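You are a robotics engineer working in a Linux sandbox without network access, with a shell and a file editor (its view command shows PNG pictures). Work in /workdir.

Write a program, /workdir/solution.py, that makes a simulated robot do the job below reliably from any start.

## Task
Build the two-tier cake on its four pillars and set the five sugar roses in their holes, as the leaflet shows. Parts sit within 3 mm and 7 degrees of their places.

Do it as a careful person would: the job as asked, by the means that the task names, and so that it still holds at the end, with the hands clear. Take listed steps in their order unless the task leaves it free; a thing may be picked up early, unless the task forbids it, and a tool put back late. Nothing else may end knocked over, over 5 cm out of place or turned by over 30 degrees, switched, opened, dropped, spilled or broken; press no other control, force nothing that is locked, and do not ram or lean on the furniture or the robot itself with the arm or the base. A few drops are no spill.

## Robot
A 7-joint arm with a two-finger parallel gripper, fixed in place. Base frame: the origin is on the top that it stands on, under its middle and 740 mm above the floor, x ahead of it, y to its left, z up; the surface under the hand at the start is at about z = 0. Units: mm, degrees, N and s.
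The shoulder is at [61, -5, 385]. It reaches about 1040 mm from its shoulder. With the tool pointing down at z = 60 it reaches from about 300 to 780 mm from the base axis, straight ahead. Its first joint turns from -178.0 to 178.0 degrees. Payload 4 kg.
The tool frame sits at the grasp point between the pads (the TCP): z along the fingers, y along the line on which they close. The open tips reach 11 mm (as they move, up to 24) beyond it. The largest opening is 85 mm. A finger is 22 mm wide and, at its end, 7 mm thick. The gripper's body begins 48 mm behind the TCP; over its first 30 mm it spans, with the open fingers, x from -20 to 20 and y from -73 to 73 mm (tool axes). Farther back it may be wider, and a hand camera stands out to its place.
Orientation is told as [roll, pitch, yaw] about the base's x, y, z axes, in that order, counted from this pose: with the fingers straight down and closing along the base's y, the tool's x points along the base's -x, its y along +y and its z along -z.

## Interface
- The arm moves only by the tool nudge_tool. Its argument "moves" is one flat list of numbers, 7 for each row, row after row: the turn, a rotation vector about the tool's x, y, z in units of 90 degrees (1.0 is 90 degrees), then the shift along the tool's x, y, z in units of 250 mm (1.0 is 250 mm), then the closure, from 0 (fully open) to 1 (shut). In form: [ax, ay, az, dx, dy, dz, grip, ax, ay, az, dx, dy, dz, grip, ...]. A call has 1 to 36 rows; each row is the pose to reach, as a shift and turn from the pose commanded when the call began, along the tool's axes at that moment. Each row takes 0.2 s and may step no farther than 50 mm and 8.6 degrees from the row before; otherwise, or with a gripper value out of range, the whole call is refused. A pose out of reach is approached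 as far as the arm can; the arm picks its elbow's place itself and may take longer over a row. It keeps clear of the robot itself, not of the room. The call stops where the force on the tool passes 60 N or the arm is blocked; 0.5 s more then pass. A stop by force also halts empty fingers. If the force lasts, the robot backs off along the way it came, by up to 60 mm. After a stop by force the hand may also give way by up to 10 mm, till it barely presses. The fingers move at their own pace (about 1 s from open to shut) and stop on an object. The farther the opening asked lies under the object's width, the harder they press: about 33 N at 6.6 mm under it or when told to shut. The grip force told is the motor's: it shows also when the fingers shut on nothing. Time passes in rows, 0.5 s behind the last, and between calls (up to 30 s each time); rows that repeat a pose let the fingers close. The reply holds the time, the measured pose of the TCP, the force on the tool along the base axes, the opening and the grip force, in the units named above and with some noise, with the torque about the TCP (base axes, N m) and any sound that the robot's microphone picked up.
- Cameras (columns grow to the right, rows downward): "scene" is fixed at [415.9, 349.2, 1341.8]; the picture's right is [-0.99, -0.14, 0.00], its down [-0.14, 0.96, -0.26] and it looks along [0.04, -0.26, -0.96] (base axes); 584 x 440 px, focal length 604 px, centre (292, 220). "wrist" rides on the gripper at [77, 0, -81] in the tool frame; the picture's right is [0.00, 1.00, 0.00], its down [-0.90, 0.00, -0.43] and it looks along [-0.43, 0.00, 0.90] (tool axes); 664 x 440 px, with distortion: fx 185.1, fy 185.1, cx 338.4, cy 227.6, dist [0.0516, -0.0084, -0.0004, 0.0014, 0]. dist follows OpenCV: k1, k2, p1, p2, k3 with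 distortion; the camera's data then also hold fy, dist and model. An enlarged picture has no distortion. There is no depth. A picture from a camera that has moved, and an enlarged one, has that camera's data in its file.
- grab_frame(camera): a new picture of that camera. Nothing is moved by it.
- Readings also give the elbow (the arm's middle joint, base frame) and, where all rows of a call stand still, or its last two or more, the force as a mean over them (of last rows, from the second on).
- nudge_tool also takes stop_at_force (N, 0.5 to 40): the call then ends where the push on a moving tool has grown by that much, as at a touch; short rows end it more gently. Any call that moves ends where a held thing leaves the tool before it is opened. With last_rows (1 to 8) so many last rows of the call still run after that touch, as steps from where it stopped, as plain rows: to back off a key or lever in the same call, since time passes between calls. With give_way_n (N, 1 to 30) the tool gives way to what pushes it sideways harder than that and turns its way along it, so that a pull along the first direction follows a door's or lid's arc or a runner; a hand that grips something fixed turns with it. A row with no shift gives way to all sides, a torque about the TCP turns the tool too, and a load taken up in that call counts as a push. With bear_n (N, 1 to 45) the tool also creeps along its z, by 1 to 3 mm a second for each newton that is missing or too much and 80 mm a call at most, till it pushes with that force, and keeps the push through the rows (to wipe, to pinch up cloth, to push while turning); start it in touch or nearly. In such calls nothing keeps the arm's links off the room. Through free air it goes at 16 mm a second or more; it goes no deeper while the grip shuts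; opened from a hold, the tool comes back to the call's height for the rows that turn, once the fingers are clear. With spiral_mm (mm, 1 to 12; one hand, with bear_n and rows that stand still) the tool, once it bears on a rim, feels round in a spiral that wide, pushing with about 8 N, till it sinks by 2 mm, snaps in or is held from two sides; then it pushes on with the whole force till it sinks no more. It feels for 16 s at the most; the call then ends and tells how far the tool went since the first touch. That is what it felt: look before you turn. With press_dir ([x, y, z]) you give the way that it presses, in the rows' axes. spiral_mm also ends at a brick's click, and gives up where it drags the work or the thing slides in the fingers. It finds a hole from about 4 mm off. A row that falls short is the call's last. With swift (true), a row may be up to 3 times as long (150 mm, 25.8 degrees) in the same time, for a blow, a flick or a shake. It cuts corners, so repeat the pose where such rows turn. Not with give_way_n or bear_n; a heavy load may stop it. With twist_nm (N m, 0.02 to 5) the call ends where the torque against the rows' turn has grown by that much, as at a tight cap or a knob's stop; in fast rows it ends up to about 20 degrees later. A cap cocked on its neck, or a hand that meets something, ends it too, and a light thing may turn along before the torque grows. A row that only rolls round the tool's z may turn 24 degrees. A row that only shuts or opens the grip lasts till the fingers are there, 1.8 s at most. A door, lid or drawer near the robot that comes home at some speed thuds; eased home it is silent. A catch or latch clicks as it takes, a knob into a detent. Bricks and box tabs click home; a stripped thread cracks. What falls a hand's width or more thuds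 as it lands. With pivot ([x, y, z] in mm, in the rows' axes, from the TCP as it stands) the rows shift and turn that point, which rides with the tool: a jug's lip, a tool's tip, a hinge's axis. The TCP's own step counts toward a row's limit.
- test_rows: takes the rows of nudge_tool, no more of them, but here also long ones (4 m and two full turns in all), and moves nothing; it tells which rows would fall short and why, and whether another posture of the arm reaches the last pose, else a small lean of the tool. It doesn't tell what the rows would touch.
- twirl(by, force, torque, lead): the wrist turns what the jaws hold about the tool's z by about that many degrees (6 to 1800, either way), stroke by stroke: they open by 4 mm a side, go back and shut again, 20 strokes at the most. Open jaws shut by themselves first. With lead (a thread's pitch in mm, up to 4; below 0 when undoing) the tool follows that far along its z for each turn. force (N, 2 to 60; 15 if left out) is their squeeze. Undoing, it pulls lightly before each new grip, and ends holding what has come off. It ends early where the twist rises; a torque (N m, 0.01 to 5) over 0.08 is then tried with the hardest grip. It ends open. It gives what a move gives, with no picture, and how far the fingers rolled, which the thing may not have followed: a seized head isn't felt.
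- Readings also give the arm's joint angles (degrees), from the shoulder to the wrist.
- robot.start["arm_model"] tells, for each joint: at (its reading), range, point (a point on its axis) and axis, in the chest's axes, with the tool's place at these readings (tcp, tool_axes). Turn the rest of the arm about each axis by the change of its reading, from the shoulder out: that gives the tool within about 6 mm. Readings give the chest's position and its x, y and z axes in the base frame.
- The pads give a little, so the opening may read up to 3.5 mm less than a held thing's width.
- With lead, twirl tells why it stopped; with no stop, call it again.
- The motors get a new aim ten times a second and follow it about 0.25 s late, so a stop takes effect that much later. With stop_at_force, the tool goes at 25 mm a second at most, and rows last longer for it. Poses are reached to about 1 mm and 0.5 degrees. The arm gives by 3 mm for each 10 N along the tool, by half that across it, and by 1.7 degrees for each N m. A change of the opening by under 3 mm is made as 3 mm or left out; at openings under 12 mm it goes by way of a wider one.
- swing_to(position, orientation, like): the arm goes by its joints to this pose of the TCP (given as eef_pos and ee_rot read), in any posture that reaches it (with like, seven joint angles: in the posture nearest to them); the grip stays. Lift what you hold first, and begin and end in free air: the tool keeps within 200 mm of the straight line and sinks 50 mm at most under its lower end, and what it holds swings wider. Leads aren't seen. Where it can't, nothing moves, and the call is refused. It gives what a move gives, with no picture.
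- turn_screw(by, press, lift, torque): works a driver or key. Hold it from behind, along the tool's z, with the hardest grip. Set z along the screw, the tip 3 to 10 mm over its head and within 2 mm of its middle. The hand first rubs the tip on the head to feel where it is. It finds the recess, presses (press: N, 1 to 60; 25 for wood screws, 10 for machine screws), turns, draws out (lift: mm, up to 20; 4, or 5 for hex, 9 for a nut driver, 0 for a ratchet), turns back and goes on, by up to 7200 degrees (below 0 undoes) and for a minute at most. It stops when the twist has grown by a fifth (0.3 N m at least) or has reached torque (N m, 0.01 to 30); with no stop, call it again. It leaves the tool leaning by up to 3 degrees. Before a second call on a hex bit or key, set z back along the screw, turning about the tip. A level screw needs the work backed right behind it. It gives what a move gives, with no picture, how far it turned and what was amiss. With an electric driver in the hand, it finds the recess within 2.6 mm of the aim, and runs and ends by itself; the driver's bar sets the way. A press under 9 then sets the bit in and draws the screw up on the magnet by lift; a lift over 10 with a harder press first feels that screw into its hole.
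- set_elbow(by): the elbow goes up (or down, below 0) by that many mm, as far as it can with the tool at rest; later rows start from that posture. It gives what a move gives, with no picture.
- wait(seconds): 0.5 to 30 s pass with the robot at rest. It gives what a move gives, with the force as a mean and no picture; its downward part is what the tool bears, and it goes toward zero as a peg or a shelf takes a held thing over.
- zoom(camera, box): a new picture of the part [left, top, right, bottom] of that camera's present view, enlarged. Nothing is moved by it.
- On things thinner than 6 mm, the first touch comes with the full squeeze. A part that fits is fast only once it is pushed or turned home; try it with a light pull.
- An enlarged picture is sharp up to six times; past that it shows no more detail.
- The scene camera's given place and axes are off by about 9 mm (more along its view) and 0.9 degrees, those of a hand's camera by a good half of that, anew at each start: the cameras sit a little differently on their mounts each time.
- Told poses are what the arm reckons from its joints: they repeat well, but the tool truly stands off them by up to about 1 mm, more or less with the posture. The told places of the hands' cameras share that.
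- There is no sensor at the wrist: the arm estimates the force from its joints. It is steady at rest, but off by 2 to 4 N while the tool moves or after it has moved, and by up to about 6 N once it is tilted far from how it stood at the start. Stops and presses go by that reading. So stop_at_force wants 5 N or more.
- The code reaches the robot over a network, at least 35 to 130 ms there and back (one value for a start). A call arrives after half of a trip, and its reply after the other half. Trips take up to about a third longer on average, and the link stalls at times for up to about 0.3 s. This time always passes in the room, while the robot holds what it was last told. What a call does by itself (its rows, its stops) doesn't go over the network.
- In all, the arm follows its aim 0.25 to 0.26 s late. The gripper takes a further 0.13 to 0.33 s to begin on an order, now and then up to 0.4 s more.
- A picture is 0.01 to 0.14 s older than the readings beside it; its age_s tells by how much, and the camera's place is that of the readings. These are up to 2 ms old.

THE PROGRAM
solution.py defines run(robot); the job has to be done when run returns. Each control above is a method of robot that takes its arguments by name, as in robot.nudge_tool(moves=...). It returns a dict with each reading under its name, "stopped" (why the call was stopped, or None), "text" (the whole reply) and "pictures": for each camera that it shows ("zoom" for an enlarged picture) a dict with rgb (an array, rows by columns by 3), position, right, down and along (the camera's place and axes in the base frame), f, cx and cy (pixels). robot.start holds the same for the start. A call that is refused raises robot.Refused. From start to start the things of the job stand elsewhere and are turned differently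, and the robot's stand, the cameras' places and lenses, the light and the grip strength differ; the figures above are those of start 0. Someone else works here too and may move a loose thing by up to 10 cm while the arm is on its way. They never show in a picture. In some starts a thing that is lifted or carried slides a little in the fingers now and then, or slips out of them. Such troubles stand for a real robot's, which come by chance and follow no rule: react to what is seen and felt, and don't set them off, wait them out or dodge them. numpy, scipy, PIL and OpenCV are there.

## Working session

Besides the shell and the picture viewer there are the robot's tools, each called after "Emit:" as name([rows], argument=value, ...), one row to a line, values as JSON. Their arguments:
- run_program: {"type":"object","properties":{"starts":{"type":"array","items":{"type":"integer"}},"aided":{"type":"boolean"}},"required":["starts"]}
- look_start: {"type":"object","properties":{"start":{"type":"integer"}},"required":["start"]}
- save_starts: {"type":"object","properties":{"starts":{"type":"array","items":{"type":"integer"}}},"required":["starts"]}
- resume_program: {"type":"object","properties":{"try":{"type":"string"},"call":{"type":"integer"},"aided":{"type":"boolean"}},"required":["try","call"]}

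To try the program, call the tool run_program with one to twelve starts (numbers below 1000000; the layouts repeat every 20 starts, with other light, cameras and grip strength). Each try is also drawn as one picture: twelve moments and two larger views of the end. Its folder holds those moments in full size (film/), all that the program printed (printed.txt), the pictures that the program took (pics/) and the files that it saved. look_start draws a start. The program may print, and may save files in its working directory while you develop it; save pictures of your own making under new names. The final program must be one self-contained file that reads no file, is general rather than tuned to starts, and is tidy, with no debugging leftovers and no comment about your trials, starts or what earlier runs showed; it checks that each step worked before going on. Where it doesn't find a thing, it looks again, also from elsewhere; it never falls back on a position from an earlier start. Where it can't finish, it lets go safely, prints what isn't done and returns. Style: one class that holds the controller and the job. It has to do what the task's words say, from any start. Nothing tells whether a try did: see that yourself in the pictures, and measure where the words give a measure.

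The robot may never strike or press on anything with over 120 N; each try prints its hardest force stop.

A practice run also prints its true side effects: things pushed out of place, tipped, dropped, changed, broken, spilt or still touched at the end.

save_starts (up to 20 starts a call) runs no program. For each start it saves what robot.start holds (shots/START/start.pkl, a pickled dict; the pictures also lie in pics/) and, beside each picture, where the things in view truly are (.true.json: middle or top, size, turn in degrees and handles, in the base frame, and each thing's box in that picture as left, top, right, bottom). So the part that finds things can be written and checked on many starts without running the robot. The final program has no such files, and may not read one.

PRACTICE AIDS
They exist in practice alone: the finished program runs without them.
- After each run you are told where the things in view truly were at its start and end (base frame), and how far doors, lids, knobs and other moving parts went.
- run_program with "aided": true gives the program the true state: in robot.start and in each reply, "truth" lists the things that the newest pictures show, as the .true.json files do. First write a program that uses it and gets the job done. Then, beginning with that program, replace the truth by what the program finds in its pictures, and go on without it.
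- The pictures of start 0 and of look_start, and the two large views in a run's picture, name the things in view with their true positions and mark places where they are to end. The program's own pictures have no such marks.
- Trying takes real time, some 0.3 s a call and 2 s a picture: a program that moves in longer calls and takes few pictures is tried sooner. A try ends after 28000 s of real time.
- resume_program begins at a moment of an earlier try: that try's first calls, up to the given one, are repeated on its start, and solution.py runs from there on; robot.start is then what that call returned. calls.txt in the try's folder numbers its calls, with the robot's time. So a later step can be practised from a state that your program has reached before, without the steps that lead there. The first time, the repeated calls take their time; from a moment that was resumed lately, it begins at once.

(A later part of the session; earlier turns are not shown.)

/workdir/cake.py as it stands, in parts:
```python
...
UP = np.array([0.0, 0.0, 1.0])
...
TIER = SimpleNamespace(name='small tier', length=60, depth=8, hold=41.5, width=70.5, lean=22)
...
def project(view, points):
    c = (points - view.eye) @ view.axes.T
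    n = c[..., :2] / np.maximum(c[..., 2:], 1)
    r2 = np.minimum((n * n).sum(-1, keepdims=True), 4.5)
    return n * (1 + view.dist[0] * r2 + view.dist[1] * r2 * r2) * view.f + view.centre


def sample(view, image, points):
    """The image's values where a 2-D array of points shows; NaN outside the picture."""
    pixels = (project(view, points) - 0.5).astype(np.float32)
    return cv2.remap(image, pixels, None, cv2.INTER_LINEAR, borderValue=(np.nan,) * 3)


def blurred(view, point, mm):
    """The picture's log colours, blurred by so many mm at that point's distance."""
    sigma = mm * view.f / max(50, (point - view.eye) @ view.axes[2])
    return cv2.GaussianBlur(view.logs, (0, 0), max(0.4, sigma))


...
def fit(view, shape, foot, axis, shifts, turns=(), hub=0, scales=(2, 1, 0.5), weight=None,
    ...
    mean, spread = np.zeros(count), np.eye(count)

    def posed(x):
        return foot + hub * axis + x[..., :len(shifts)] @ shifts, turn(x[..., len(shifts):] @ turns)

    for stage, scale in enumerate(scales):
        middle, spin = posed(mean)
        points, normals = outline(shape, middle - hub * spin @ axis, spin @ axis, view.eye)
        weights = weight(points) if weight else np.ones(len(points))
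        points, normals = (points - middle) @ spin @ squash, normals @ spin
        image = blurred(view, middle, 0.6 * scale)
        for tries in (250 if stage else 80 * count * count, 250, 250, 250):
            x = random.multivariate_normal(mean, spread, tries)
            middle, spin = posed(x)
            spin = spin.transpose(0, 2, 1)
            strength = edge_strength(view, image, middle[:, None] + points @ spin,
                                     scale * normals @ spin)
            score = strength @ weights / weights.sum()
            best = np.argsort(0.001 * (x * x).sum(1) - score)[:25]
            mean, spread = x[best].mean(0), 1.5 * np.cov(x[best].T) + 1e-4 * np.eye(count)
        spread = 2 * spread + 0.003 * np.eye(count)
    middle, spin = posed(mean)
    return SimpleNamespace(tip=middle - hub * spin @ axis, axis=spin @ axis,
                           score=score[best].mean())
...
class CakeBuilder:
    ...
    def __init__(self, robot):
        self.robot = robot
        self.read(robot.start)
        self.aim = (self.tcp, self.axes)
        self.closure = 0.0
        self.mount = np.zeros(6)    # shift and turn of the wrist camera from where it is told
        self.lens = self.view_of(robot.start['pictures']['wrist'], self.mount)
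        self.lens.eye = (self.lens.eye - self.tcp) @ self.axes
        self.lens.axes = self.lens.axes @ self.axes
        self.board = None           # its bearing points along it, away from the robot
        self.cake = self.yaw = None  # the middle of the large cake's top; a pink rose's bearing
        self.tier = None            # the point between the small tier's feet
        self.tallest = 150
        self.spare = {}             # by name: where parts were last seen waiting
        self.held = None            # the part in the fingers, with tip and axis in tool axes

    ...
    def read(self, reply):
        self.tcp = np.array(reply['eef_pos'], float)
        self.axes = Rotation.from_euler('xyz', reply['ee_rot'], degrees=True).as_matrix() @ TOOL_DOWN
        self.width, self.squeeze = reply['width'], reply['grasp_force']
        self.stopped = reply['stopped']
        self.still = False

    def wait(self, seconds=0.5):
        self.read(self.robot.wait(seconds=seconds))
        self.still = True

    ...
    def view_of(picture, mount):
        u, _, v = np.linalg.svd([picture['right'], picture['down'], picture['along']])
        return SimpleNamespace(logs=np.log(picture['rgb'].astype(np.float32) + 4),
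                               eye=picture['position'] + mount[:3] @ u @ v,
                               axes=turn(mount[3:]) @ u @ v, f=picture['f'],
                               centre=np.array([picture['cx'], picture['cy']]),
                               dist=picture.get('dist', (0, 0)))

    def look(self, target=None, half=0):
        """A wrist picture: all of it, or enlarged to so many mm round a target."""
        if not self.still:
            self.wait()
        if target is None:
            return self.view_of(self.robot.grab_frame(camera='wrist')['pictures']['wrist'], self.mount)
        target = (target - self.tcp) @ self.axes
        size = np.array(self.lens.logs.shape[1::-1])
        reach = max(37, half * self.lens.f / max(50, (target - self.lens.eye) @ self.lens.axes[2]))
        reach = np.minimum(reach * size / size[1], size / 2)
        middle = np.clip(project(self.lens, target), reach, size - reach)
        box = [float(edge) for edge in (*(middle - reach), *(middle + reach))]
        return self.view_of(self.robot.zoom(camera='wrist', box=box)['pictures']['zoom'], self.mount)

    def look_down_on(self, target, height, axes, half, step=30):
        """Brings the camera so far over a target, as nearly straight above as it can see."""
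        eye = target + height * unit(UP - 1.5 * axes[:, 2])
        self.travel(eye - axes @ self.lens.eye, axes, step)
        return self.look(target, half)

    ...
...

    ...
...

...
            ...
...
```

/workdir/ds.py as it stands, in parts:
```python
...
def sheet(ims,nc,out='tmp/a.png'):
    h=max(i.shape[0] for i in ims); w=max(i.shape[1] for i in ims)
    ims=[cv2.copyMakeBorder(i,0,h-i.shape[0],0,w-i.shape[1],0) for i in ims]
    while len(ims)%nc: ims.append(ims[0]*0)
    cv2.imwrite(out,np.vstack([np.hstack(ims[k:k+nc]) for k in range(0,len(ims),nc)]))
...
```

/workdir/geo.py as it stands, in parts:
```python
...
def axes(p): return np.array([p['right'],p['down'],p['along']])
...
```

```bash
        return bool(match)

    def watch_cake(self, axes, step=30):
        """Looks down on the large cake, from higher up if need be, and notes where it is."""
        for around, height, half in ((self.cake, 250, 110), (self.cake, 330, 200),
                                     (self.board.middle, 350, 280)):
            view = self.look_down_on(at(around, CAKE_TOP), height, axes, half, step)
            if self.spot_cake(view, around, half):
                if apart(self.cake, around) > 15:
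                    view = self.look_down_on(self.cake, 250, axes, 110, step)
                    self.spot_cake(view, self.cake, 110)
                return view
        raise RuntimeError('the large cake was not found again')

    def calibrate(self):
        """Finds how the wrist camera really sits, from four views of the cake's holes."""
        for _ in range(3):
            outward = bearing_of(self.cake - SHOULDER)
            sights = []
            for bearing, lean, z in ((80, 0, 175), (0, 0, 250), (0, 22, 190), (-80, 0, 175)):
                self.travel(at(self.cake, z), hand(outward + bearing, lean))
                view = self.look(self.cake, 95)
                if self.spot_cake(view, self.cake, 100):
                    for hole in find_holes(view, self.cake - THROAT * UP, 75):
                        gaps = np.linalg.norm(hole_places(self.cake, self.yaw) - hole, axis=1)
                        if gaps.min() < 5:
                            sights.append((gaps.argmin(), view.eye, view.axes,
                                           unit(view.axes @ (hole - view.eye))))
            if len(sights) >= 22:
                index, eyes, axes, rays = map(np.array, zip(*sights))

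                def misses(x):
                    holes = np.einsum('nij,nj->ni', axes, hole_places(x[6:9], x[9])[index] - eyes)
                    return np.r_[np.cross((holes - x[:3]) @ turn(x[3:6]).T, rays).ravel(), x[:6] / 50]

                solution = least_squares(misses, np.r_[np.zeros(6), self.cake, self.yaw])
                if solution.fun.std() < 0.2:
                    self.mount = solution.x[:6]
                    self.cake = at(solution.x[6:8], CAKE_TOP)
                    return
            self.watch_cake(hand(outward))
        raise RuntimeError('the camera could not be calibrated')

    def overviews(self):
        """Pictures of the whole board, from one place after another."""
        along, across = way(self.board.bearing), way(self.board.bearing + 90)
        for ahead, aside in ((60, 60), (150, -30), (-80, 60), (150, 110), (0, -40)):
            target = self.board.middle + ahead * along + aside * across
            self.look_down_on(target, 390, hand(self.board.bearing + 90), 0)
            yield self.look(target - 40 * across, 260)

    def standing(self, kind, view, around, half):
        """The tips of the parts of a kind that wait in their holder."""
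        if kind is PILLAR:
            hide(view, [(0, 102), (10, 102), (78, 84)], at(self.cake, BOARD_TOP))
            tips = [fit(view, PILLAR_SHAPE, tip, UP, 4 * np.eye(3)[:2], scales=(2, 1),
                        weight=lambda points: 1.0 * (points[:, 2] > 50))
                    for _, tip in scan_pillars(view, at(around, kind.rest), half)
                    if self.on_board(tip)]
            tips = [found.tip for found in tips if found.score > 0.47]
        else:
            tips = [at(place, kind.rest) for other, place in
                    find_heads(view, at(around, kind.rest + kind.head), half) if other is kind]
        return [tip for tip in tips if self.on_board(tip) and apart(tip, self.cake) > 112]

    def next_part(self, kind):
        """The tip of a waiting part; the one nearest the open side of the board comes first."""
        if not self.spare.get(kind.name):
            for view in self.overviews():
                self.spare = {other.name: self.standing(other, view, self.board.middle, 320)
                              for other in (PINK, YELLOW, RED, PILLAR)
                              if other is not PILLAR or kind is PILLAR}
                if self.spare[kind.name]:
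                    break
            else:
                raise RuntimeError(f'no {kind.name} was found')
        self.spare[kind.name].sort(key=lambda tip: tip @ way(self.board.bearing + 90))
        return self.spare[kind.name].pop()

    # A part in the fingers

    def holding(self):
        if self.held.kind is TIER:
            return self.squeeze > 1.5
        return self.squeeze > 5 and abs(self.width - self.held.kind.width) < 6

    def note_held(self, kind, tip, axis):
        self.held = SimpleNamespace(kind=kind, tip=(tip - self.tcp) @ self.axes, axis=axis @ self.axes)

    def held_now(self):
        """The held part's tip and axis in the base frame."""
        return self.tcp + self.axes @ self.held.tip, self.axes @ self.held.axis

    def upright(self, bearing):
        """Tool axes toward a bearing that hold the part upright."""
        axes = hand(bearing)
        return Rotation.align_vectors([UP], [axes @ self.held.axis])[0].as_matrix() @ axes

    def pose_for(self, tip, bearing):
        axes = self.upright(bearing)
        return tip - axes @ self.held.tip, axes

    def look_at_held(self):
        kind, (tip, axis) = self.held.kind, self.held_now()
        return self.look(tip + 0.55 * kind.length * axis, 80 if kind is TIER else 20 + kind.length / 3)

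    def measure_held(self, view, doubt):
        """Finds how the part sits between the pads. Gives how far its tip was off."""
        kind, (tip, axis) = self.held.kind, self.held_now()
        jaw = self.axes[:, 1]
        ahead = np.cross(jaw, axis)
        shifts, turns = [doubt * ahead, doubt * axis, 0.7 * jaw], [doubt * jaw, 0.3 * ahead]
        if kind is PILLAR:
            def weight(points):
                local = (points - self.tcp) @ self.axes
                beside_pads = (abs(local[:, 1]) > 7) & (local[:, 2] > -15)
                return ~beside_pads * (1 + 3 * np.exp(-np.linalg.norm(points - tip, axis=1) / 12))
            found = fit(view, PILLAR_SHAPE, tip, axis, shifts, turns, kind.hold, (0.8, 0.5, 0.3), weight)
        elif kind is TIER:
            squash = np.eye(3) - (1 - self.width / 84.5) * np.outer(jaw, jaw)
            found = fit(view, TIER_SHAPE, tip, axis, shifts, turns, kind.hold, (1.5, 0.8, 0.5),
                        squash=squash)
        else:
            stem = find_stem(view, tip + kind.head * axis)
            if stem is None:
                return 0
            ray = stem - view.eye
            found = SimpleNamespace(tip=view.eye + ray * ((tip - view.eye) @ axis) / (ray @ axis),
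                                    axis=axis, score=1)
        if found.score < 0.4:
            return np.inf
        self.note_held(kind, found.tip, found.axis)
        return np.linalg.norm(np.cross(found.tip - tip, axis))

    def release(self):
        """Opens gently and draws the hand away."""
        if self.held.kind is TIER:
            self.jaws(77)
            self.jaws(WIDE_OPEN)
            self.rise(50, 4)
        else:
            self.jaws(self.held.kind.width + 14)
            self.rise(70)
        self.held = None

    # Pillars and roses

    def fetch(self, kind):
        """Takes a part out of its holder. Tells whether it is in the fingers."""
        tip = self.next_part(kind)
        axes = hand(self.board.bearing + 90, kind.lean)
        self.closure = 1 - (kind.width + 20) / WIDE_OPEN
        for _ in range(3):
            self.travel(tip + (kind.length + 34) * UP, axes)
            view = self.look(tip + 0.6 * kind.length * UP, 60)
            expected = tip
            tip = min(self.standing(kind, view, tip, 45), key=lambda other: apart(other, expected),
                      default=None)
            if tip is None:
                break
            if apart(tip, expected) < 6:
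                grip = tip + kind.hold * UP
                self.move(at(grip, self.aim[0][2]), axes)
                if self.lower(grip, axes, 8) < 4:
                    self.jaws(0)
                    self.note_held(kind, tip, UP)
                    self.origin = (tip, self.board.bearing + 90)
                    self.rise(40, 10)
                    if self.holding():
                        return True
                    self.release()
                break
        self.spare = {}
        return False

    def insert(self, watch, bearing):
        """Sets the held part in a hole. watch(axes) looks the target over and gives its mouth."""
        kind = self.held.kind
        for attempt in range(6):
            mouth = watch(self.upright(bearing))
            if not self.holding():
                break
            if self.measure_held(self.look_at_held(), 2.5) > 2.5:
                self.measure_held(self.look_at_held(), 2.5)
            self.travel(*self.pose_for(mouth + 28 * UP, bearing))
            view = self.look(mouth + (14 + kind.length / 2) * UP, 28 + kind.length / 3)
            hole = min(find_holes(view, mouth - THROAT * UP, 15), key=lambda h: apart(h, mouth),
                       default=None)
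            if hole is None or not self.holding():
                continue
            mouth = hole + THROAT * UP
            hide(view, [(0, 5.5)], mouth)
            measured = self.held
            if self.measure_held(view, 1.5) > 1.5 and kind is PILLAR:
                if attempt % 2 == 0:
                    continue
                self.held = measured
            touch, axes = self.pose_for(mouth, bearing)
            self.move(touch + 12 * UP, axes, 10)
            if self.lower(touch - (kind.depth - 1) * UP, axes, 4, touch[2]) < 5:
                self.release()
                return self.seated(kind, mouth)
            self.rise(touch[2] + 25 - self.tcp[2], 8)
        if self.holding():
            raise RuntimeError(f'the {kind.name} would not go into its hole')
        self.release()
        return False

    def seated(self, kind, mouth):
        """Whether a part is seen standing in a hole."""
        tip = mouth - kind.depth * UP
        view = self.look(tip + 0.75 * kind.length * UP, 60)
        if kind is PILLAR:
            return not any(apart(hole, mouth) < 5 for hole in find_holes(view, mouth, 10))
        return any(apart(place, mouth) < 6 for _, place in find_heads(view, tip + kind.head * UP, 45))

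    def fill(self, kind, watch, bearing):
        for _ in range(5):
            if self.fetch(kind) and self.insert(watch, bearing):
                return
        raise RuntimeError(f'the {kind.name} could not be set in its hole')

    def fill_cake_hole(self, kind, index):
        def watch(axes):
            self.watch_cake(axes)
            return hole_places(self.cake, self.yaw)[index]

        # The jaws close along the circle of holes, with the camera off the leaflet's side.
        self.fill(kind, watch, self.yaw + 90 - (90 - HOLES[index][0]) % 180)

    # The small tier

    def spot_tier(self, view, around, half, heights):
        """The small tier, by the hole in its top, standing at one of these heights."""
        found = [fit(view, TIER_SHAPE, at(hole, z), UP, np.diag([2, 2, 0.7]))
                 for z in heights for hole in find_holes(view, at(around, z + TIER.length - THROAT), half)
                 if self.on_board(hole) and (z > CAKE_TOP or apart(hole, self.cake) > 130)]
        best = max(found, key=lambda tier: tier.score, default=None)
        return best.tip if best and best.score > 0.38 else None

    def tier_axes(self, foot, bearing):
        """Tool axes over the tier, leaning enough for the wrist to stay off the shoulder."""
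        for lean in range(TIER.lean, 36, 3):
            axes = hand(bearing, lean)
            wrist = foot + TIER.hold * UP - WRIST_BEHIND * axes[:, 2]
            if np.linalg.norm(wrist - SHOULDER) > WRIST_RANGE[0]:
                break
        return axes

    def find_tier(self):
        """The waiting tier's place, and the bearing of one of its feet."""
        for view in self.overviews():
            foot = self.spot_tier(view, self.board.middle, 330, (RISER_TOP, BOARD_TOP))
            if foot is None:
                continue
            for side in (75, 60):
                bearing = self.board.bearing + side
                self.closure = 1.0
                self.travel(at(foot + 135 * way(bearing), 200), hand(bearing, 30))
                seen = self.spot_tier(self.look(foot + 35 * UP, 90), foot, 10, [foot[2]])
                self.move(at(foot + 135 * way(bearing), 105), hand(bearing, 62))
                view = self.look(foot + 20 * UP, 45)
                self.move(at(foot + 135 * way(bearing), 200), hand(bearing, 30))
                beside = fit(view, TIER_SHAPE, foot, UP, np.diag([2, 2, 0.7]))
                feet = find_feet(view, beside.tip) if beside.score > 0.36 else None
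                if feet is not None:
                    return foot, feet
        raise RuntimeError('the small tier was not found')

    def settle(self):
        """Gives the soft cake time to yield, until the grip's readings are steady."""
        steady = 0
        for _ in range(16):
            width, squeeze = self.width, self.squeeze
            self.wait(1)
            steady = steady + 1 if abs(self.width - width) < 0.4 and abs(self.squeeze - squeeze) < 0.7 else 0
            if steady == 2:
                break

    def grip_tier(self, foot, feet):
        """Lifts the tier by its sides, the jaws in line with two feet. Tells whether it came."""
        outward = bearing_of(foot - SHOULDER)
        bearing = outward + wrap(feet - outward, 90)
        axes = self.tier_axes(foot, bearing)
        self.closure = 0.0
        self.travel(foot + 92 * UP, axes)
        seen = self.spot_tier(self.look(foot + 35 * UP, 75), foot, 12, [foot[2]])
        if seen is None or apart(seen, foot) > 5:
            return False
        foot = at(seen, foot[2])
        self.move(foot + 80 * UP, axes, 10)
        if self.lower(foot + TIER.hold * UP, axes, 4) > 3:
            self.rise(50, 4)
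            return False
        self.jaws(TIER.width)
        self.note_held(TIER, foot, UP)
        self.origin = (foot, bearing)
        self.settle()
        self.rise(6, 2)
        self.settle()
        if self.holding() and self.measure_held(self.look_at_held(), 3) < 5:
            if self.held_now()[0][2] > foot[2] + 2:
                return True
        self.lower(*self.pose_for(foot + UP, bearing), 2)
        self.release()
        return False

    def pins(self):
        """Checks the four pillars, and gives the point midway between their pins."""
        view = self.watch_cake(hand(self.board.bearing + 45))
        self.cake = at(fit(view, CAKE_SHAPE, at(self.cake, BOARD_TOP), UP, 2 * np.eye(3)[:2]).tip, CAKE_TOP)
        return self.cake + (PILLAR.length - PILLAR.depth) * UP

    def set_tier(self):
        for _ in range(5):
            foot, feet = self.find_tier()
            pins = self.pins()
            if not self.grip_tier(foot, feet):
                continue
            bearing = self.origin[1] + wrap(self.yaw + 45 - self.origin[1], 90)
            self.travel(*self.pose_for(pins + 18 * UP, bearing), 12)
            if self.holding():
                self.measure_held(self.look_at_held(), 3)
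                self.move(*self.pose_for(pins + 12 * UP, bearing), 4)
                self.move(*self.pose_for(pins + UP, bearing), 4)
            self.release()
            self.tallest = 202
            seat = pins - TIER.depth * UP
            self.tier = self.spot_tier(self.look(seat + 35 * UP, 85), seat, 30, [seat[2]])
            if self.tier is not None and apart(self.tier, seat) < 3.5:
                return
            break
        raise RuntimeError('the small tier could not be seated')

    def crown(self):
        def watch(axes):
            for height, half in ((170, 80), (230, 170)):
                view = self.look_down_on(self.tier + TIER.length * UP, height, axes, half)
                holes = find_holes(view, self.tier + (TIER.length - THROAT) * UP, half)
                if holes:
                    self.tier = at(min(holes, key=lambda hole: apart(hole, self.tier)), self.tier[2])
                    return self.tier + TIER.length * UP
            raise RuntimeError('the hole in the small tier was not found')

        self.fill(RED, watch, self.board.bearing + 45)
        self.tallest = 230

    # The job

    def let_go(self):
        """Puts what is held back where it came from."""
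        if self.held and self.holding():
            tip, bearing = self.origin
            self.travel(*self.pose_for(tip + 45 * UP, bearing), 15)
            self.lower(*self.pose_for(tip + UP, bearing), 4)
        if self.held:
            self.release()

    def run(self):
        steps = [('finding the cake', self.survey), ('calibrating the camera', self.calibrate)]
        for kind, holes in ((PILLAR, (3, 5, 1, 7)), (PINK, (4, 0)), (YELLOW, (2, 6))):
            steps += [(f'{kind.name} {n}', lambda kind=kind, hole=hole: self.fill_cake_hole(kind, hole))
                      for n, hole in enumerate(holes, 1)]
        steps += [(TIER.name, self.set_tier), (RED.name, self.crown)]
        try:
            while steps:
                steps[0][1]()
                steps.pop(0)
            print('The cake is built.')
        except (RuntimeError, self.robot.Refused) as trouble:
            print(f'Stopped: {trouble}. Not done: {", ".join(name for name, _ in steps)}.')
            try:
                self.let_go()
            except (RuntimeError, self.robot.Refused) as trouble:
                print(f'The part could not be put back: {trouble}.')
        self.rise(max(0, 330 - self.tcp[2]))


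def run(robot):
    CakeBuilder(robot).run()
E
cat > dev.py <<'E'


# ---- development wrapper
import traceback, functools
np.set_printoptions(precision=1, suppress=True, linewidth=200)
LOG = open('log.txt', 'w')
def log(*a, loud=False):
    print(*a, file=LOG, flush=True)
    if loud: print(*a)
class Spy:
    def __init__(s, r):
        s.r = r; s.start = r.start; s.Refused = r.Refused; s.truth = r.start.get('truth') or []; s.t = 0; s.n = 0; s.pics = 0; s.last = {}
    def __getattr__(s, name):
        def call(**kw):
            x = getattr(s.r, name)(**kw); s.n += 1; s.t = x.get('t', s.t)
            if x.get('pictures'):
                s.truth = x.get('truth') or []; s.pics += 1
                for t in s.truth:
                    if any(k in t['name'] for k in ('large', 'holder', 'riser', 'board')):
                        o = s.last.get(t['name'])
                        if o and (apart(o['centre'], t['centre']) > 3 or abs(wrap(o['yaw'] - t['yaw'], 90)) > 3): log('MOVED', s.n, t['name'], o['centre'], o['yaw'], t['centre'], t['yaw'], loud=True)
                        s.last[t['name']] = t
            if 'eef_pos' in x and name != 'wait': log('   ', s.n, name, s.t, x['eef_pos'], x['width'], x['grasp_force'], x['contact_force'], (x['stopped'] or '')[:60])
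            if x.get('stopped'): log('STOP', s.n, s.t, x['eef_pos'], x['width'], x['grasp_force'], x['contact_force'], x['stopped'][:28], loud='asked' not in x['stopped'])
            if any(k in x.get('text', '') for k in ('thud', 'heard', 'sound')): log('SOUND', s.n, x['text'][-120:].replace('\n', ' '), loud=True)
            return x
        return call
class Dev(CakeBuilder):
    def true(s, name, X):
        name = {'pillar': 'cake pillar', 'small tier': 'small'}.get(name, name.replace(' rose', ' sugar'))
        T = [t for t in s.robot.truth if name in t['name']]
        return min(T, key=lambda t: np.linalg.norm(t['centre'] - X)) if T else None
    def err(s, kind, tip, axis=UP):
        c = tip + axis * kind.length / 2; t = s.true(kind.name, c)
        return (c - t['centre'], t['tilt'], t['yaw']) if t else (np.zeros(3), -1, 0)
    def calibrate(s):
        super().calibrate(); log('mount', [round(float(v), 3) for v in s.mount], s.cake, s.yaw)
    def measure_held(s, view, doubt):
        d = super().measure_held(view, doubt); tip, ax = s.held_now(); e, tilt, yaw = s.err(s.held.kind, tip, ax)
        log('held', s.robot.n, 'pic', s.robot.pics, s.held.kind.name, 'd %.1f' % d, s.held.tip, np.degrees(ax[:2]), 'err', e, tilt, s.width, loud=d > 2.5 or np.abs(e).max() > 2.6 or tilt > 3)
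        return d
    def seated(s, kind, mouth):
        ok = super().seated(kind, mouth); e, tilt, _ = s.err(kind, mouth - kind.depth * UP)
        log('seated', s.robot.n, kind.name, ok, e, tilt, loud=not ok or np.abs(e).max() > 2.5 or tilt > 3); return ok
    def fetch(s, kind):
        ok = super().fetch(kind); log('fetch', s.robot.n, kind.name, ok, s.width, loud=not ok); return ok
    def next_part(s, kind):
        n = s.robot.pics; p = super().next_part(kind); log('next', s.robot.n, kind.name, p, {k: len(v) for k, v in s.spare.items()}, loud=s.robot.pics > n + 2); return p
    def lower(s, *a):
        left = super().lower(*a); log('lower', s.robot.n, 'left %.1f' % left, s.tcp, loud=left > 2); return left
    def find_tier(s):
        foot, feet = super().find_tier(); e, _, yaw = s.err(TIER, foot); log('tier', s.robot.n, foot, e, 'feet err %.1f' % wrap(feet - yaw - 45, 90)); return foot, feet
    def grip_tier(s, *a):
        ok = super().grip_tier(*a); log('grip_tier', s.robot.n, ok, s.width, s.squeeze, loud=not ok); return ok
    def pins(s):
        p = super().pins(); t = s.true('large', p)
        if t: log('pins', s.robot.n, (p - t['centre'])[:2], '%.1f' % wrap(s.yaw - t['yaw'], 90))
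        return p
    def spot_tier(s, *a):
        p = super().spot_tier(*a); log('spot_tier', s.robot.n, 'pic', s.robot.pics, p, s.err(TIER, p) if p is not None else ''); return p
def run(robot):
    d = Dev(Spy(robot))
    try: d.run()
    except Exception: traceback.print_exc()
    print('t', d.robot.t, 'calls', d.robot.n, 'pics', d.robot.pics)
E
cat cake.py dev.py > solution.py; python -c "import ast;ast.parse(open('solution.py').read())"; python -m pyflakes cake.py 2>&1 | head
```

```text
python3.13: No module named pyflakes
```

Emit:
run_program(starts=[42,45], aided=true)

```text
start 42: the program ran to its end; ended at 219 s after 179 calls; force stops 0; side effects: none; picture: runs/042_start42/film.png
truly, at the start (base frame, mm): large iced cake middle [450.0, 46.0, 50.0], turned 177.0 degrees; cake pillar middle [614.0, 113.0, 73.0], turned 177.0 degrees; cake pillar middle [612.0, 63.0, 73.0], turned 177.0 degrees; cake pillar middle [609.0, 11.0, 73.0], turned 177.0 degrees; cake pillar middle [606.0, -37.0, 73.0], turned 177.0 degrees; pink sugar rose middle [707.0, 173.0, 39.0], turned 177.0 degrees; pink sugar rose middle [698.0, 8.0, 39.0], turned 177.0 degrees; yellow sugar rose middle [704.0, 118.0, 39.0], turned 177.0 degrees; yellow sugar rose middle [696.0, -47.0, 39.0], turned 177.0 degrees; small iced cake middle [247.0, 86.0, 74.0], turned 177.0 degrees; red sugar rose middle [701.0, 63.0, 42.0], turned 177.0 degrees; wooden pastry board middle [451.0, 76.0, 6.0], turned 177.0 degrees
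truly, at the end (base frame, mm): large iced cake middle [447.0, 45.0, 50.0], turned 176.0 degrees; cake pillar middle [424.0, 73.0, 92.0], turned 46.0 degrees; cake pillar middle [611.0, 61.0, 73.0], turned 178.0 degrees; cake pillar middle [610.0, 11.0, 73.0], turned 176.0 degrees; cake pillar middle [607.0, -37.0, 73.0], turned 176.0 degrees; pink sugar rose middle [707.0, 173.0, 39.0], turned 177.0 degrees; pink sugar rose middle [698.0, 8.0, 39.0], turned 177.0 degrees; yellow sugar rose middle [704.0, 118.0, 39.0], turned 177.0 degrees; yellow sugar rose middle [696.0, -47.0, 39.0], turned 177.0 degrees; small iced cake middle [247.0, 86.0, 74.0], turned 177.0 degrees; red sugar rose middle [701.0, 63.0, 42.0], turned 177.0 degrees; pillar holder middle [611.0, 38.0, 29.0], turned 176.0 degrees; rose holder middle [701.0, 63.0, 25.0], turned 177.0 degrees; wooden pastry board middle [451.0, 76.0, 6.0], turned 177.0 degrees; tiered cake leaflet middle [501.0, -243.0, 133.0], turned 175.0 degrees
held 46 pic 12 pillar d inf [-0.7 -0.9 80. ] [-0.1 -0.1] err [ 1.2 -1.2 -0.1] 3 17.3
held 55 pic 15 pillar d inf [-0.9 -0.7 80.2] [-0.1  0.2] err [ 0.8 -2.   0.2] 4 17.3
lower 61 left 8.2 [423.2  75.  126.8]
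held 71 pic 18 pillar d inf [-2.7 -0.7 81.5] [-0.2  0. ] err [ 0.8 -0.9 -1.3] 3 17.3
held 76 pic 20 pillar d 0.7 [-3.4 -1.  83.4] [-0.3  0.5] err [ 0.1 -0.3 -3.5] 3 17.3
held 80 pic 21 pillar d inf [-3.4 -1.  83.4] [-0.   0.1] err [ 0.7  0.5 -2.9] 3 17.3
held 100 pic 25 pillar d 2.8 [-3.   0.3 80.9] [2.7 2.5] err [ 0.3  0.8 -0.6] 1 17.3
held 105 pic 27 pillar d inf [-3.5  0.2 82.5] [-0.3 -0.1] err [ 0.4 -0.7 -2.7] 3 17.3
held 114 pic 30 pillar d inf [-3.6  0.3 82. ] [ 0.1 -0.2] err [ 2.6  0.8 -1.4] 5 17.3
lower 118 left 16.9 [418.   17.7 137.3]
held 125 pic 32 pillar d 1.5 [-5.1 -0.2 82.8] [0.8 0.2] err [ 2.9  1.1 -2.4] 5 17.3
held 129 pic 33 pillar d inf [-5.1 -0.2 82.8] [-0.2  0. ] err [ 2.7  1.2 -2.9] 5 17.3
held 135 pic 35 pillar d 0.1 [-5.1 -0.1 82.5] [-0.2  0. ] err [ 2.5  0.8 -2.7] 5 17.3
held 139 pic 36 pillar d inf [-5.1 -0.1 82.5] [ 0.2 -0.1] err [ 3.1  0.6 -3. ] 5 17.3
lower 145 left 17.6 [417.9  18.8 138.6]
held 152 pic 38 pillar d 0.3 [-5.2 -0.2 80.9] [0.6 0.5] err [ 4.   1.5 -1.1] 5 17.3
held 156 pic 39 pillar d inf [-5.2 -0.2 80.9] [-0.1  0. ] err [ 3.3  1.9 -0.3] 6 17.3
held 162 pic 41 pillar d 0.3 [-5.6 -0.3 82.1] [-0.3 -0.4] err [ 2.9  1.2 -2. ] 6 17.3
held 167 pic 42 pillar d inf [-5.6 -0.3 82.1] [ 0. -0.] err [ 3.   1.3 -2. ] 5 17.3
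lower 171 left 16.5 [417.7  18.9 137.1]
Stopped: the pillar would not go into its hole. Not done: pillar 2, pillar 3, pillar 4, pink rose 1, pink rose 2, yellow rose 1, yellow rose 2, small tier, red rose.
t 218.6 calls 179 pics 42

start 45: the program ran to its end; ended at 387 s after 300 calls; force stops 0; side effects: none; picture: runs/042_start45/film.png
truly, at the start (base frame, mm): large iced cake middle [444.0, -46.0, 50.0], turned -178.0 degrees; cake pillar middle [601.0, 35.0, 73.0], turned -178.0 degrees; cake pillar middle [604.0, -14.0, 73.0], turned -178.0 degrees; cake pillar middle [606.0, -66.0, 73.0], turned -178.0 degrees; cake pillar middle [607.0, -115.0, 73.0], turned -178.0 degrees; pink sugar rose middle [689.0, 103.0, 39.0], turned -178.0 degrees; pink sugar rose middle [695.0, -62.0, 39.0], turned -178.0 degrees; yellow sugar rose middle [691.0, 48.0, 39.0], turned -178.0 degrees; yellow sugar rose middle [697.0, -117.0, 39.0], turned -178.0 degrees; small iced cake middle [238.0, -23.0, 74.0], turned -178.0 degrees; red sugar rose middle [693.0, -7.0, 42.0], turned -178.0 degrees; pillar holder middle [604.0, -40.0, 29.0], turned -178.0 degrees; tiered cake leaflet middle [341.0, -330.0, 133.0], turned -177.0 degrees; wooden pastry board middle [443.0, -16.0, 6.0], turned -178.0 degrees; rose holder middle [693.0, -7.0, 25.0], turned -178.0 degrees
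truly, at the end (base frame, mm): large iced cake middle [444.0, -46.0, 50.0], turned -178.0 degrees; pink sugar rose middle [383.0, -47.0, 88.0], turned 91.0 degrees; pink sugar rose middle [505.0, -44.0, 88.0], turned 93.0 degrees; yellow sugar rose middle [443.0, 16.0, 88.0], turned -177.0 degrees; small iced cake middle [444.0, -46.0, 169.0], turned -178.0 degrees; red sugar rose middle [443.0, -46.0, 203.0], turned 137.0 degrees; wooden pastry board middle [443.0, -16.0, 6.0], turned -178.0 degrees; pillar holder middle [605.0, -40.0, 29.0], turned -178.0 degrees; beech riser middle [238.0, -22.0, 28.0], turned -178.0 degrees; tiered cake leaflet middle [341.0, -330.0, 133.0], turned -177.0 degrees; rose holder middle [693.0, -7.0, 25.0], turned -178.0 degrees
held 46 pic 12 pillar d 2.7 [-2.3  0.8 80.2] [ 1.  -0.7] err [-1.2  0.7  0.7] 0 17.1
held 51 pic 14 pillar d 2.8 [ 0.5  0.7 79.2] [-0.8  0.8] err [ 0.6 -0.7  1.1] 2 17.1
The cake is built.
t 387.1 calls 300 pics 66
```

```bash
cd /workdir && ls runs/042_start42/pics | grep png | head -50 | tr '\n' ' '; sed -n 20,75p runs/042_start42/log.txt | cut -c1-150; cat > mi.py <<'E'
import sys,glob,cv2,numpy as np
run,nc,sc=sys.argv[1],int(sys.argv[2]),float(sys.argv[3]); ims=[]
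for k in sys.argv[4:]:
    r=run
    if ':' in k: r,k=k.split(':')
    f=sorted(glob.glob('runs/%s/pics/%03d_*.png'%(r,int(k))))[-1]; im=cv2.imread(f); im=cv2.resize(im,None,fx=sc,fy=sc,interpolation=cv2.INTER_AREA if sc<1 else cv2.INTER_CUBIC)
    cv2.putText(im,r[-6:]+' '+k,(4,14),0,0.5,(0,255,0),1); ims.append(im)
from ds import sheet
sheet(ims,nc)
E
python mi.py 042_start42 3 0.8 9 12 13 15 20 32
```

```text
000_scene.png 000_wrist.png 007_wrist.png 008_zoom.png 013_zoom.png 018_zoom.png 021_zoom.png 026_zoom.png 032_zoom.png 033_zoom.png 038_zoom.png 049_zoom.png 050_zoom.png 055_zoom.png 060_zoom.png 061_zoom.png 065_zoom.png 078_zoom.png 079_zoom.png 084_zoom.png 088_zoom.png 089_zoom.png 094_zoom.png 101_zoom.png 107_zoom.png 117_zoom.png 118_zoom.png 119_zoom.png 124_zoom.png 128_zoom.png 129_zoom.png 134_zoom.png 145_zoom.png 146_zoom.png 151_zoom.png 156_zoom.png 157_zoom.png 162_zoom.png 175_zoom.png 176_zoom.png 181_zoom.png 186_zoom.png 187_zoom.png 192_zoom.png     34 nudge_tool 51.3 [614.0, 112.0, 98.1] 36.7 0.0 [-0.9, -1.1, 1.7] 
lower 34 left 0.5 [614.  112.   98.1]
    35 nudge_tool 52.9 [613.9, 112.0, 98.1] 17.3 31.1 [-0.9, -1.1, 1.8] 
    36 nudge_tool 54.3 [613.6, 111.7, 138.7] 17.3 31.1 [2.5, -1.6, 0.7] 
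fetch 36 pillar True 17.3
    37 nudge_tool 56.1 [613.8, 112.2, 245.0] 17.3 31.2 [1.8, -0.5, 1.8] 
    38 nudge_tool 59.0 [508.1, 108.2, 250.9] 17.3 30.9 [-0.5, -2.9, 1.8] 
    39 nudge_tool 61.4 [399.3, 102.6, 255.3] 17.3 31.3 [0.6, -2.1, 0.3] 
held 42 pic 11 pillar d 1.0 [-0.7 -0.9 80. ] [ 2.5 -2.3] err [ 1.4 -1.9 -0. ] 0 17.3
    43 nudge_tool 64.1 [422.9, 74.3, 244.2] 17.3 30.9 [-1.1, -1.0, 2.0] 
    44 nudge_tool 65.1 [422.1, 74.3, 195.3] 17.3 31.4 [0.1, -0.9, 1.6] 
held 46 pic 12 pillar d inf [-0.7 -0.9 80. ] [-0.1 -0.1] err [ 1.2 -1.2 -0.1] 3 17.3
    47 nudge_tool 67.7 [422.8, 74.5, 245.8] 17.3 30.6 [0.4, -0.8, 0.5] 
    48 nudge_tool 68.7 [397.1, 105.8, 250.9] 17.3 31.2 [-0.3, -2.1, 0.7] 
held 51 pic 14 pillar d 0.3 [-0.9 -0.7 80.2] [ 0.  -0.1] err [ 1.2 -2.  -0.5] 3 17.3
    52 nudge_tool 71.3 [423.3, 74.1, 244.3] 17.3 31.1 [-0.5, -0.2, 2.0] 
    53 nudge_tool 72.3 [423.0, 74.6, 195.8] 17.3 31.3 [-0.6, 0.2, 1.9] 
held 55 pic 15 pillar d inf [-0.9 -0.7 80.2] [-0.1  0.2] err [ 0.8 -2.   0.2] 4 17.3
    56 nudge_tool 74.8 [423.3, 74.9, 179.6] 17.3 31.2 [0.0, 0.0, 2.1] 
    57 nudge_tool 78.7 [423.3, 74.8, 126.0] 17.3 31.2 [0.9, -0.6, -1.7] stopped in row 16: the force on the tool changed by as much 
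STOP 57 78.7 [423.3, 74.8, 126.0] 17.3 31.2 [0.9, -0.6, -1.7] stopped in row 16: the force
    58 nudge_tool 79.5 [423.4, 75.2, 131.4] 17.3 31.9 [-1.1, 1.3, 0.5] 
    59 nudge_tool 80.9 [423.4, 74.7, 124.1] 17.3 31.6 [-0.5, -0.7, -2.0] stopped in row 3: the force on the tool changed by as much a
STOP 59 80.9 [423.4, 74.7, 124.1] 17.3 31.6 [-0.5, -0.7, -2.0] stopped in row 3: the force 
    60 nudge_tool 81.9 [423.5, 74.9, 129.3] 17.3 31.5 [-1.8, -0.4, 1.0] 
    61 nudge_tool 83.1 [423.2, 75.0, 126.8] 17.3 31.2 [-0.4, -2.1, -0.1] stopped in row 3: the force on the tool changed by as much a
STOP 61 83.1 [423.2, 75.0, 126.8] 17.3 31.2 [-0.4, -2.1, -0.1] stopped in row 3: the force 
lower 61 left 8.2 [423.2  75.  126.8]
    62 nudge_tool 85.5 [423.3, 75.2, 193.3] 17.3 31.2 [0.4, -0.6, 0.4] 
    63 nudge_tool 86.7 [423.2, 75.1, 244.9] 17.3 31.5 [-0.1, -1.8, -1.2] 
    64 nudge_tool 87.7 [397.8, 105.8, 250.4] 17.3 31.2 [0.1, -0.4, 0.3] 
held 67 pic 17 pillar d 1.7 [-2.7 -0.7 81.5] [ 0.2 -0.2] err [ 1.7 -1.2 -1.1] 3 17.3
    68 nudge_tool 90.3 [423.4, 74.3, 246.5] 17.3 31.5 [-0.7, 0.7, 1.2] 
    69 nudge_tool 91.5 [423.5, 74.0, 196.9] 17.3 31.5 [-1.2, -2.0, 0.6] 
held 71 pic 18 pillar d inf [-2.7 -0.7 81.5] [-0.2  0. ] err [ 0.8 -0.9 -1.3] 3 17.3
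    72 nudge_tool 94.2 [423.5, 74.2, 246.5] 17.3 31.1 [-0.7, -0.5, 0.1] 
    73 nudge_tool 95.3 [396.4, 105.4, 250.0] 17.3 31.1 [-0.6, -2.1, 0.5] 
held 76 pic 20 pillar d 0.7 [-3.4 -1.  83.4] [-0.3  0.5] err [ 0.1 -0.3 -3.5] 3 17.3
    77 nudge_tool 97.9 [424.1, 72.2, 248.2] 17.3 31.5 [-0.6, -1.1, 1.6] 
    78 nudge_tool 98.9 [424.2, 73.0, 199.2] 17.3 31.7 [0.0, -1.3, 2.4] 
held 80 pic 21 pillar d inf [-3.4 -1.  83.4] [-0.   0.1] err [ 0.7  0.5 -2.9] 3 17.3
    81 nudge_tool 101.3 [424.7, 72.9, 183.1] 17.3 31.6 [-0.4, -0.4, 0.4] 
    82 nudge_tool 105.1 [424.5, 73.4, 122.1] 17.3 31.4 [-1.7, -0.5, 2.2] 
lower 82 left 0.7 [424.5  73.4 122.1]
    83 nudge_tool 106.3 [424.6, 73.2, 122.0] 31.1 0.2 [-0.1, -0.3, 0.7] 
    84 nudge_tool 108.0 [424.7, 73.1, 192.8] 31.7 0.1 [0.8, -0.7, 1.4] 
seated 86 pillar True [-0.2 -0.7  0.5] 0
next 86 pillar [613.5  62.6  18.5] {'pink rose': 2, 'yellow rose': 2, 'red rose': 1, 'pillar': 2}
    87 nudge_tool 111.6 [519.4, 67.2, 191.0] 37.6 0.1 [-0.1, -0.3, 1.7] 
    88 nudge_tool 114.6 [613.3, 62.5, 189.7] 37.6 0.0 [-1.3, -0.2, 1.6] 
    89 nudge_tool 115.4 [613.8, 62.5, 162.4] 37.6 0.0 [-0.9, -1.0, 2.1] 
    92 nudge_tool 117.6 [614.1, 63.6, 162.2] 37.6 0.0 [-1.3, -1.0, 2.4] 
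    93 nudge_tool 120.8 [613.4, 63.7, 98.2] 37.3 0.0 [-0.7, -1.0, 1.6] 
lower 93 left 0.4 [613.4  63.7  98.2]
    94 nudge_tool 122.2 [613.3, 63.7, 98.1] 17.3 31.1 [-0.4, -1.2, 1.0] 
    95 nudge_tool 123.6 [613.9, 63.9, 139.1] 17.3 31.0 [0.6, -2.6, 0.8] Traceback (most recent call last):
  File "/workdir/mi.py", line 6, in <module>
    f=sorted(glob.glob('runs/%s/pics/%03d_*.png'%(r,int(k))))[-1]; im=cv2.imread(f); im=cv2.resize(im,None,fx=sc,fy=sc,interpolation=cv2.INTER_AREA if sc<1 else cv2.INTER_CUBIC)
      ~~~~~~~~~~~~~~~~~~~~~~~~~~~~~~~~~~~~~~~~~~~~~~~~~~~~~~~^^^^
IndexError: list index out of range
```

View /workdir/tmp/a.png

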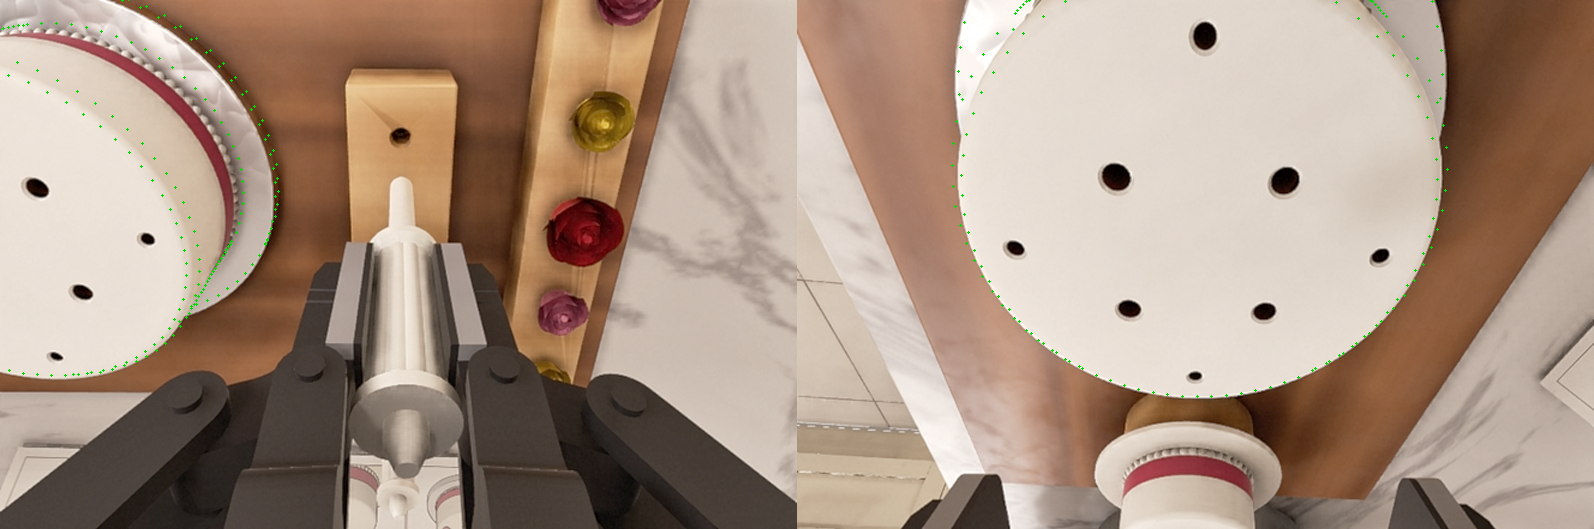

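```bash
cd /workdir && cat > mi.py <<'E'
import sys,glob,cv2,numpy as np
def pic(run,k): return sorted(f for f in glob.glob('runs/%s/pics/*.png'%run) if '/000_' not in f)[int(k)-1]
if __name__=='__main__':
  run,nc,sc=sys.argv[1],int(sys.argv[2]),float(sys.argv[3]); ims=[]
  for k in sys.argv[4:]:
    r=run
    if ':' in k: r,k=k.split(':')
    im=cv2.imread(pic(r,k)); im=cv2.resize(im,None,fx=sc,fy=sc,interpolation=cv2.INTER_AREA if sc<1 else cv2.INTER_CUBIC)
    cv2.putText(im,r[-6:]+' '+k,(4,14),0,0.5,(0,255,0),1); ims.append(im)
  from ds import sheet
  sheet(ims,nc)
E
python mi.py 042_start42 3 0.8 9 11 12 042_start45:11 042_start45:12 32; grep mount runs/042_start4*/log.txt; sed -n 38,52p runs/042_start42/calls.txt | tr '\n' ';'
```

```text
runs/042_start42/log.txt:mount [2.345, -0.891, 10.626, -0.007, -0.228, 0.196] [450.5  45.4  87.5] -3.4802287575603703
runs/042_start45/log.txt:mount [-5.403, 4.075, 1.134, -0.235, 0.198, -0.414] [444.5 -46.   87.5] 2.2085635972089754
38 59.0 s nudge_tool;39 61.4 s nudge_tool;40 62.5 s wait;41 62.6 s zoom;42 62.8 s zoom;43 64.1 s nudge_tool;44 65.1 s nudge_tool;45 66.2 s wait;46 66.3 s zoom;47 67.7 s nudge_tool;48 68.7 s nudge_tool;49 69.8 s wait;50 70.0 s zoom;51 70.1 s zoom;52 71.3 s nudge_tool;
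```

View /workdir/tmp/a.png

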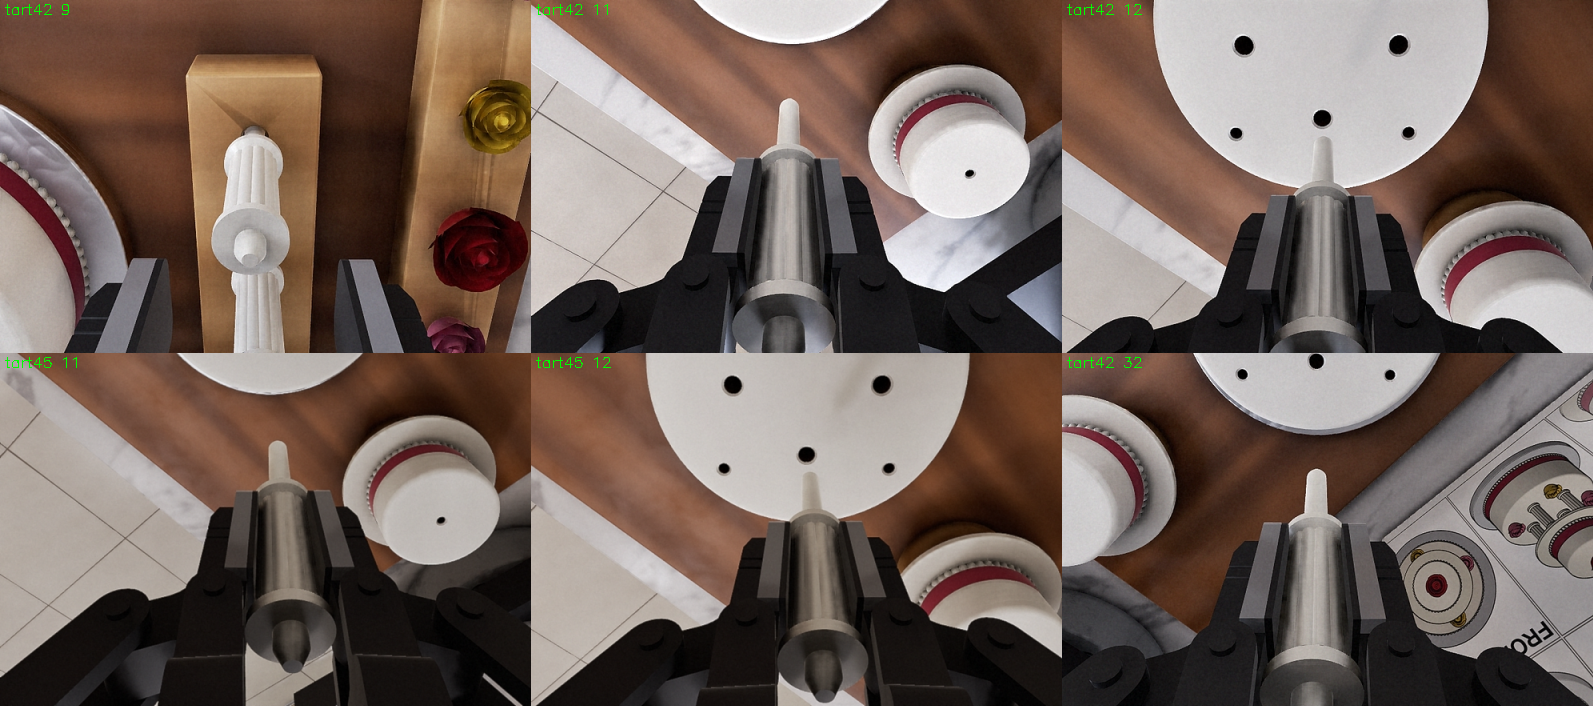

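```bash
cd /workdir && python - <<'E'
s=open('cake.py').read()
old=s[s.index("    def look(self, target=None"):s.index("    def look_down_on")]
new='''    def look(self, targets=None, margin=0):
        """A wrist picture: all of it, or enlarged to so many mm round one or more points."""
        if not self.still:
            self.wait()
        if targets is None:
            return self.view_of(self.robot.grab_frame(camera='wrist')['pictures']['wrist'], self.mount)
        targets = (np.reshape(targets, (-1, 1, 3)) - self.tcp) @ self.axes
        pixels = project(self.lens, targets + margin * np.r_[self.lens.axes[:2], -self.lens.axes[:2]])
        size = np.array(self.lens.logs.shape[1::-1])
        low, high = (corner.clip(0, size) for corner in (pixels.min((0, 1)), pixels.max((0, 1))))
        half = size / 2 * max(1 / 6, *(high - low) / size)
        middle = np.clip((low + high) / 2, half, size - half)
        box = [float(edge) for edge in (*(middle - half), *(middle + half))]
        return self.view_of(self.robot.zoom(camera='wrist', box=box)['pictures']['zoom'], self.mount)

'''
s=s.replace(old,new)
s=s.replace('''        self.mount = np.zeros(6)    # shift and turn of the wrist camera from where it is told
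        self.lens = self.view_of(robot.start['pictures']['wrist'], self.mount)
        self.lens.eye = (self.lens.eye - self.tcp) @ self.axes
        self.lens.axes = self.lens.axes @ self.axes
''','''        self.home = self.aim
        self.mount_camera(np.zeros(6))
''')
s=s.replace('''    def look(self, targets''','''    def mount_camera(self, mount):
        """Notes the wrist camera's shift and turn from its told place; lens is it in tool axes."""
        self.mount = mount
        self.lens = self.view_of(self.robot.start['pictures']['wrist'], mount)
        self.lens.eye = (self.lens.eye - self.home[0]) @ self.home[1]
        self.lens.axes = self.lens.axes @ self.home[1]

    def look(self, targets''')
s=s.replace("self.mount = solution.x[:6]","self.mount_camera(solution.x[:6])")
s=s.replace('''    def look_at_held(self):
        kind, (tip, axis) = self.held.kind, self.held_now()
        return self.look(tip + 0.55 * kind.length * axis, 80 if kind is TIER else 20 + kind.length / 3)
''','''    def look_at_held(self, *also):
        kind, (tip, axis) = self.held.kind, self.held_now()
        if kind is TIER:
            return self.look(tip + 30 * axis, 80)
        return self.look([tip, tip + kind.length * axis, *also], 16)
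''')
s=s.replace("view = self.look(mouth + (14 + kind.length / 2) * UP, 28 + kind.length / 3)","view = self.look_at_held(mouth)")
s=s.replace('''        weights = weight(points) if weight else np.ones(len(points))
        points, normals = (points - middle) @ spin @ squash, normals @ spin
        image = blurred(view, middle, 0.6 * scale)
''','''        image = blurred(view, middle, 0.6 * scale)
        # Edges that are out of sight count neither for a pose nor against it.
        shown = np.isfinite(sample(view, image, points + np.reshape([-2, 2], (2, 1, 1)) * normals))
        weights = shown.all((0, 2)) * (weight(points) if weight else 1.0) + 1e-9
        points, normals = (points - middle) @ spin @ squash, normals @ spin
''')
open('cake.py','w').write(s)
d=open('dev.py').read()
d=d.replace("        d = super().measure_held(view, doubt); tip","        st = dict(pic=s.robot.pics, tcp=s.tcp, axes=s.axes, tip=s.held.tip, axis=s.held.axis, kind=s.held.kind.name, mount=s.mount, width=s.width, truth=s.robot.truth, doubt=doubt); pickle.dump(st, STATES); STATES.flush()\n        d = super().measure_held(view, doubt); tip")
d=d.replace("import traceback, functools","import traceback, pickle\nSTATES = open('states.pkl', 'wb')")
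open('dev.py','w').write(d)
E
cat cake.py dev.py > solution.py
```

```text
(no output)
```

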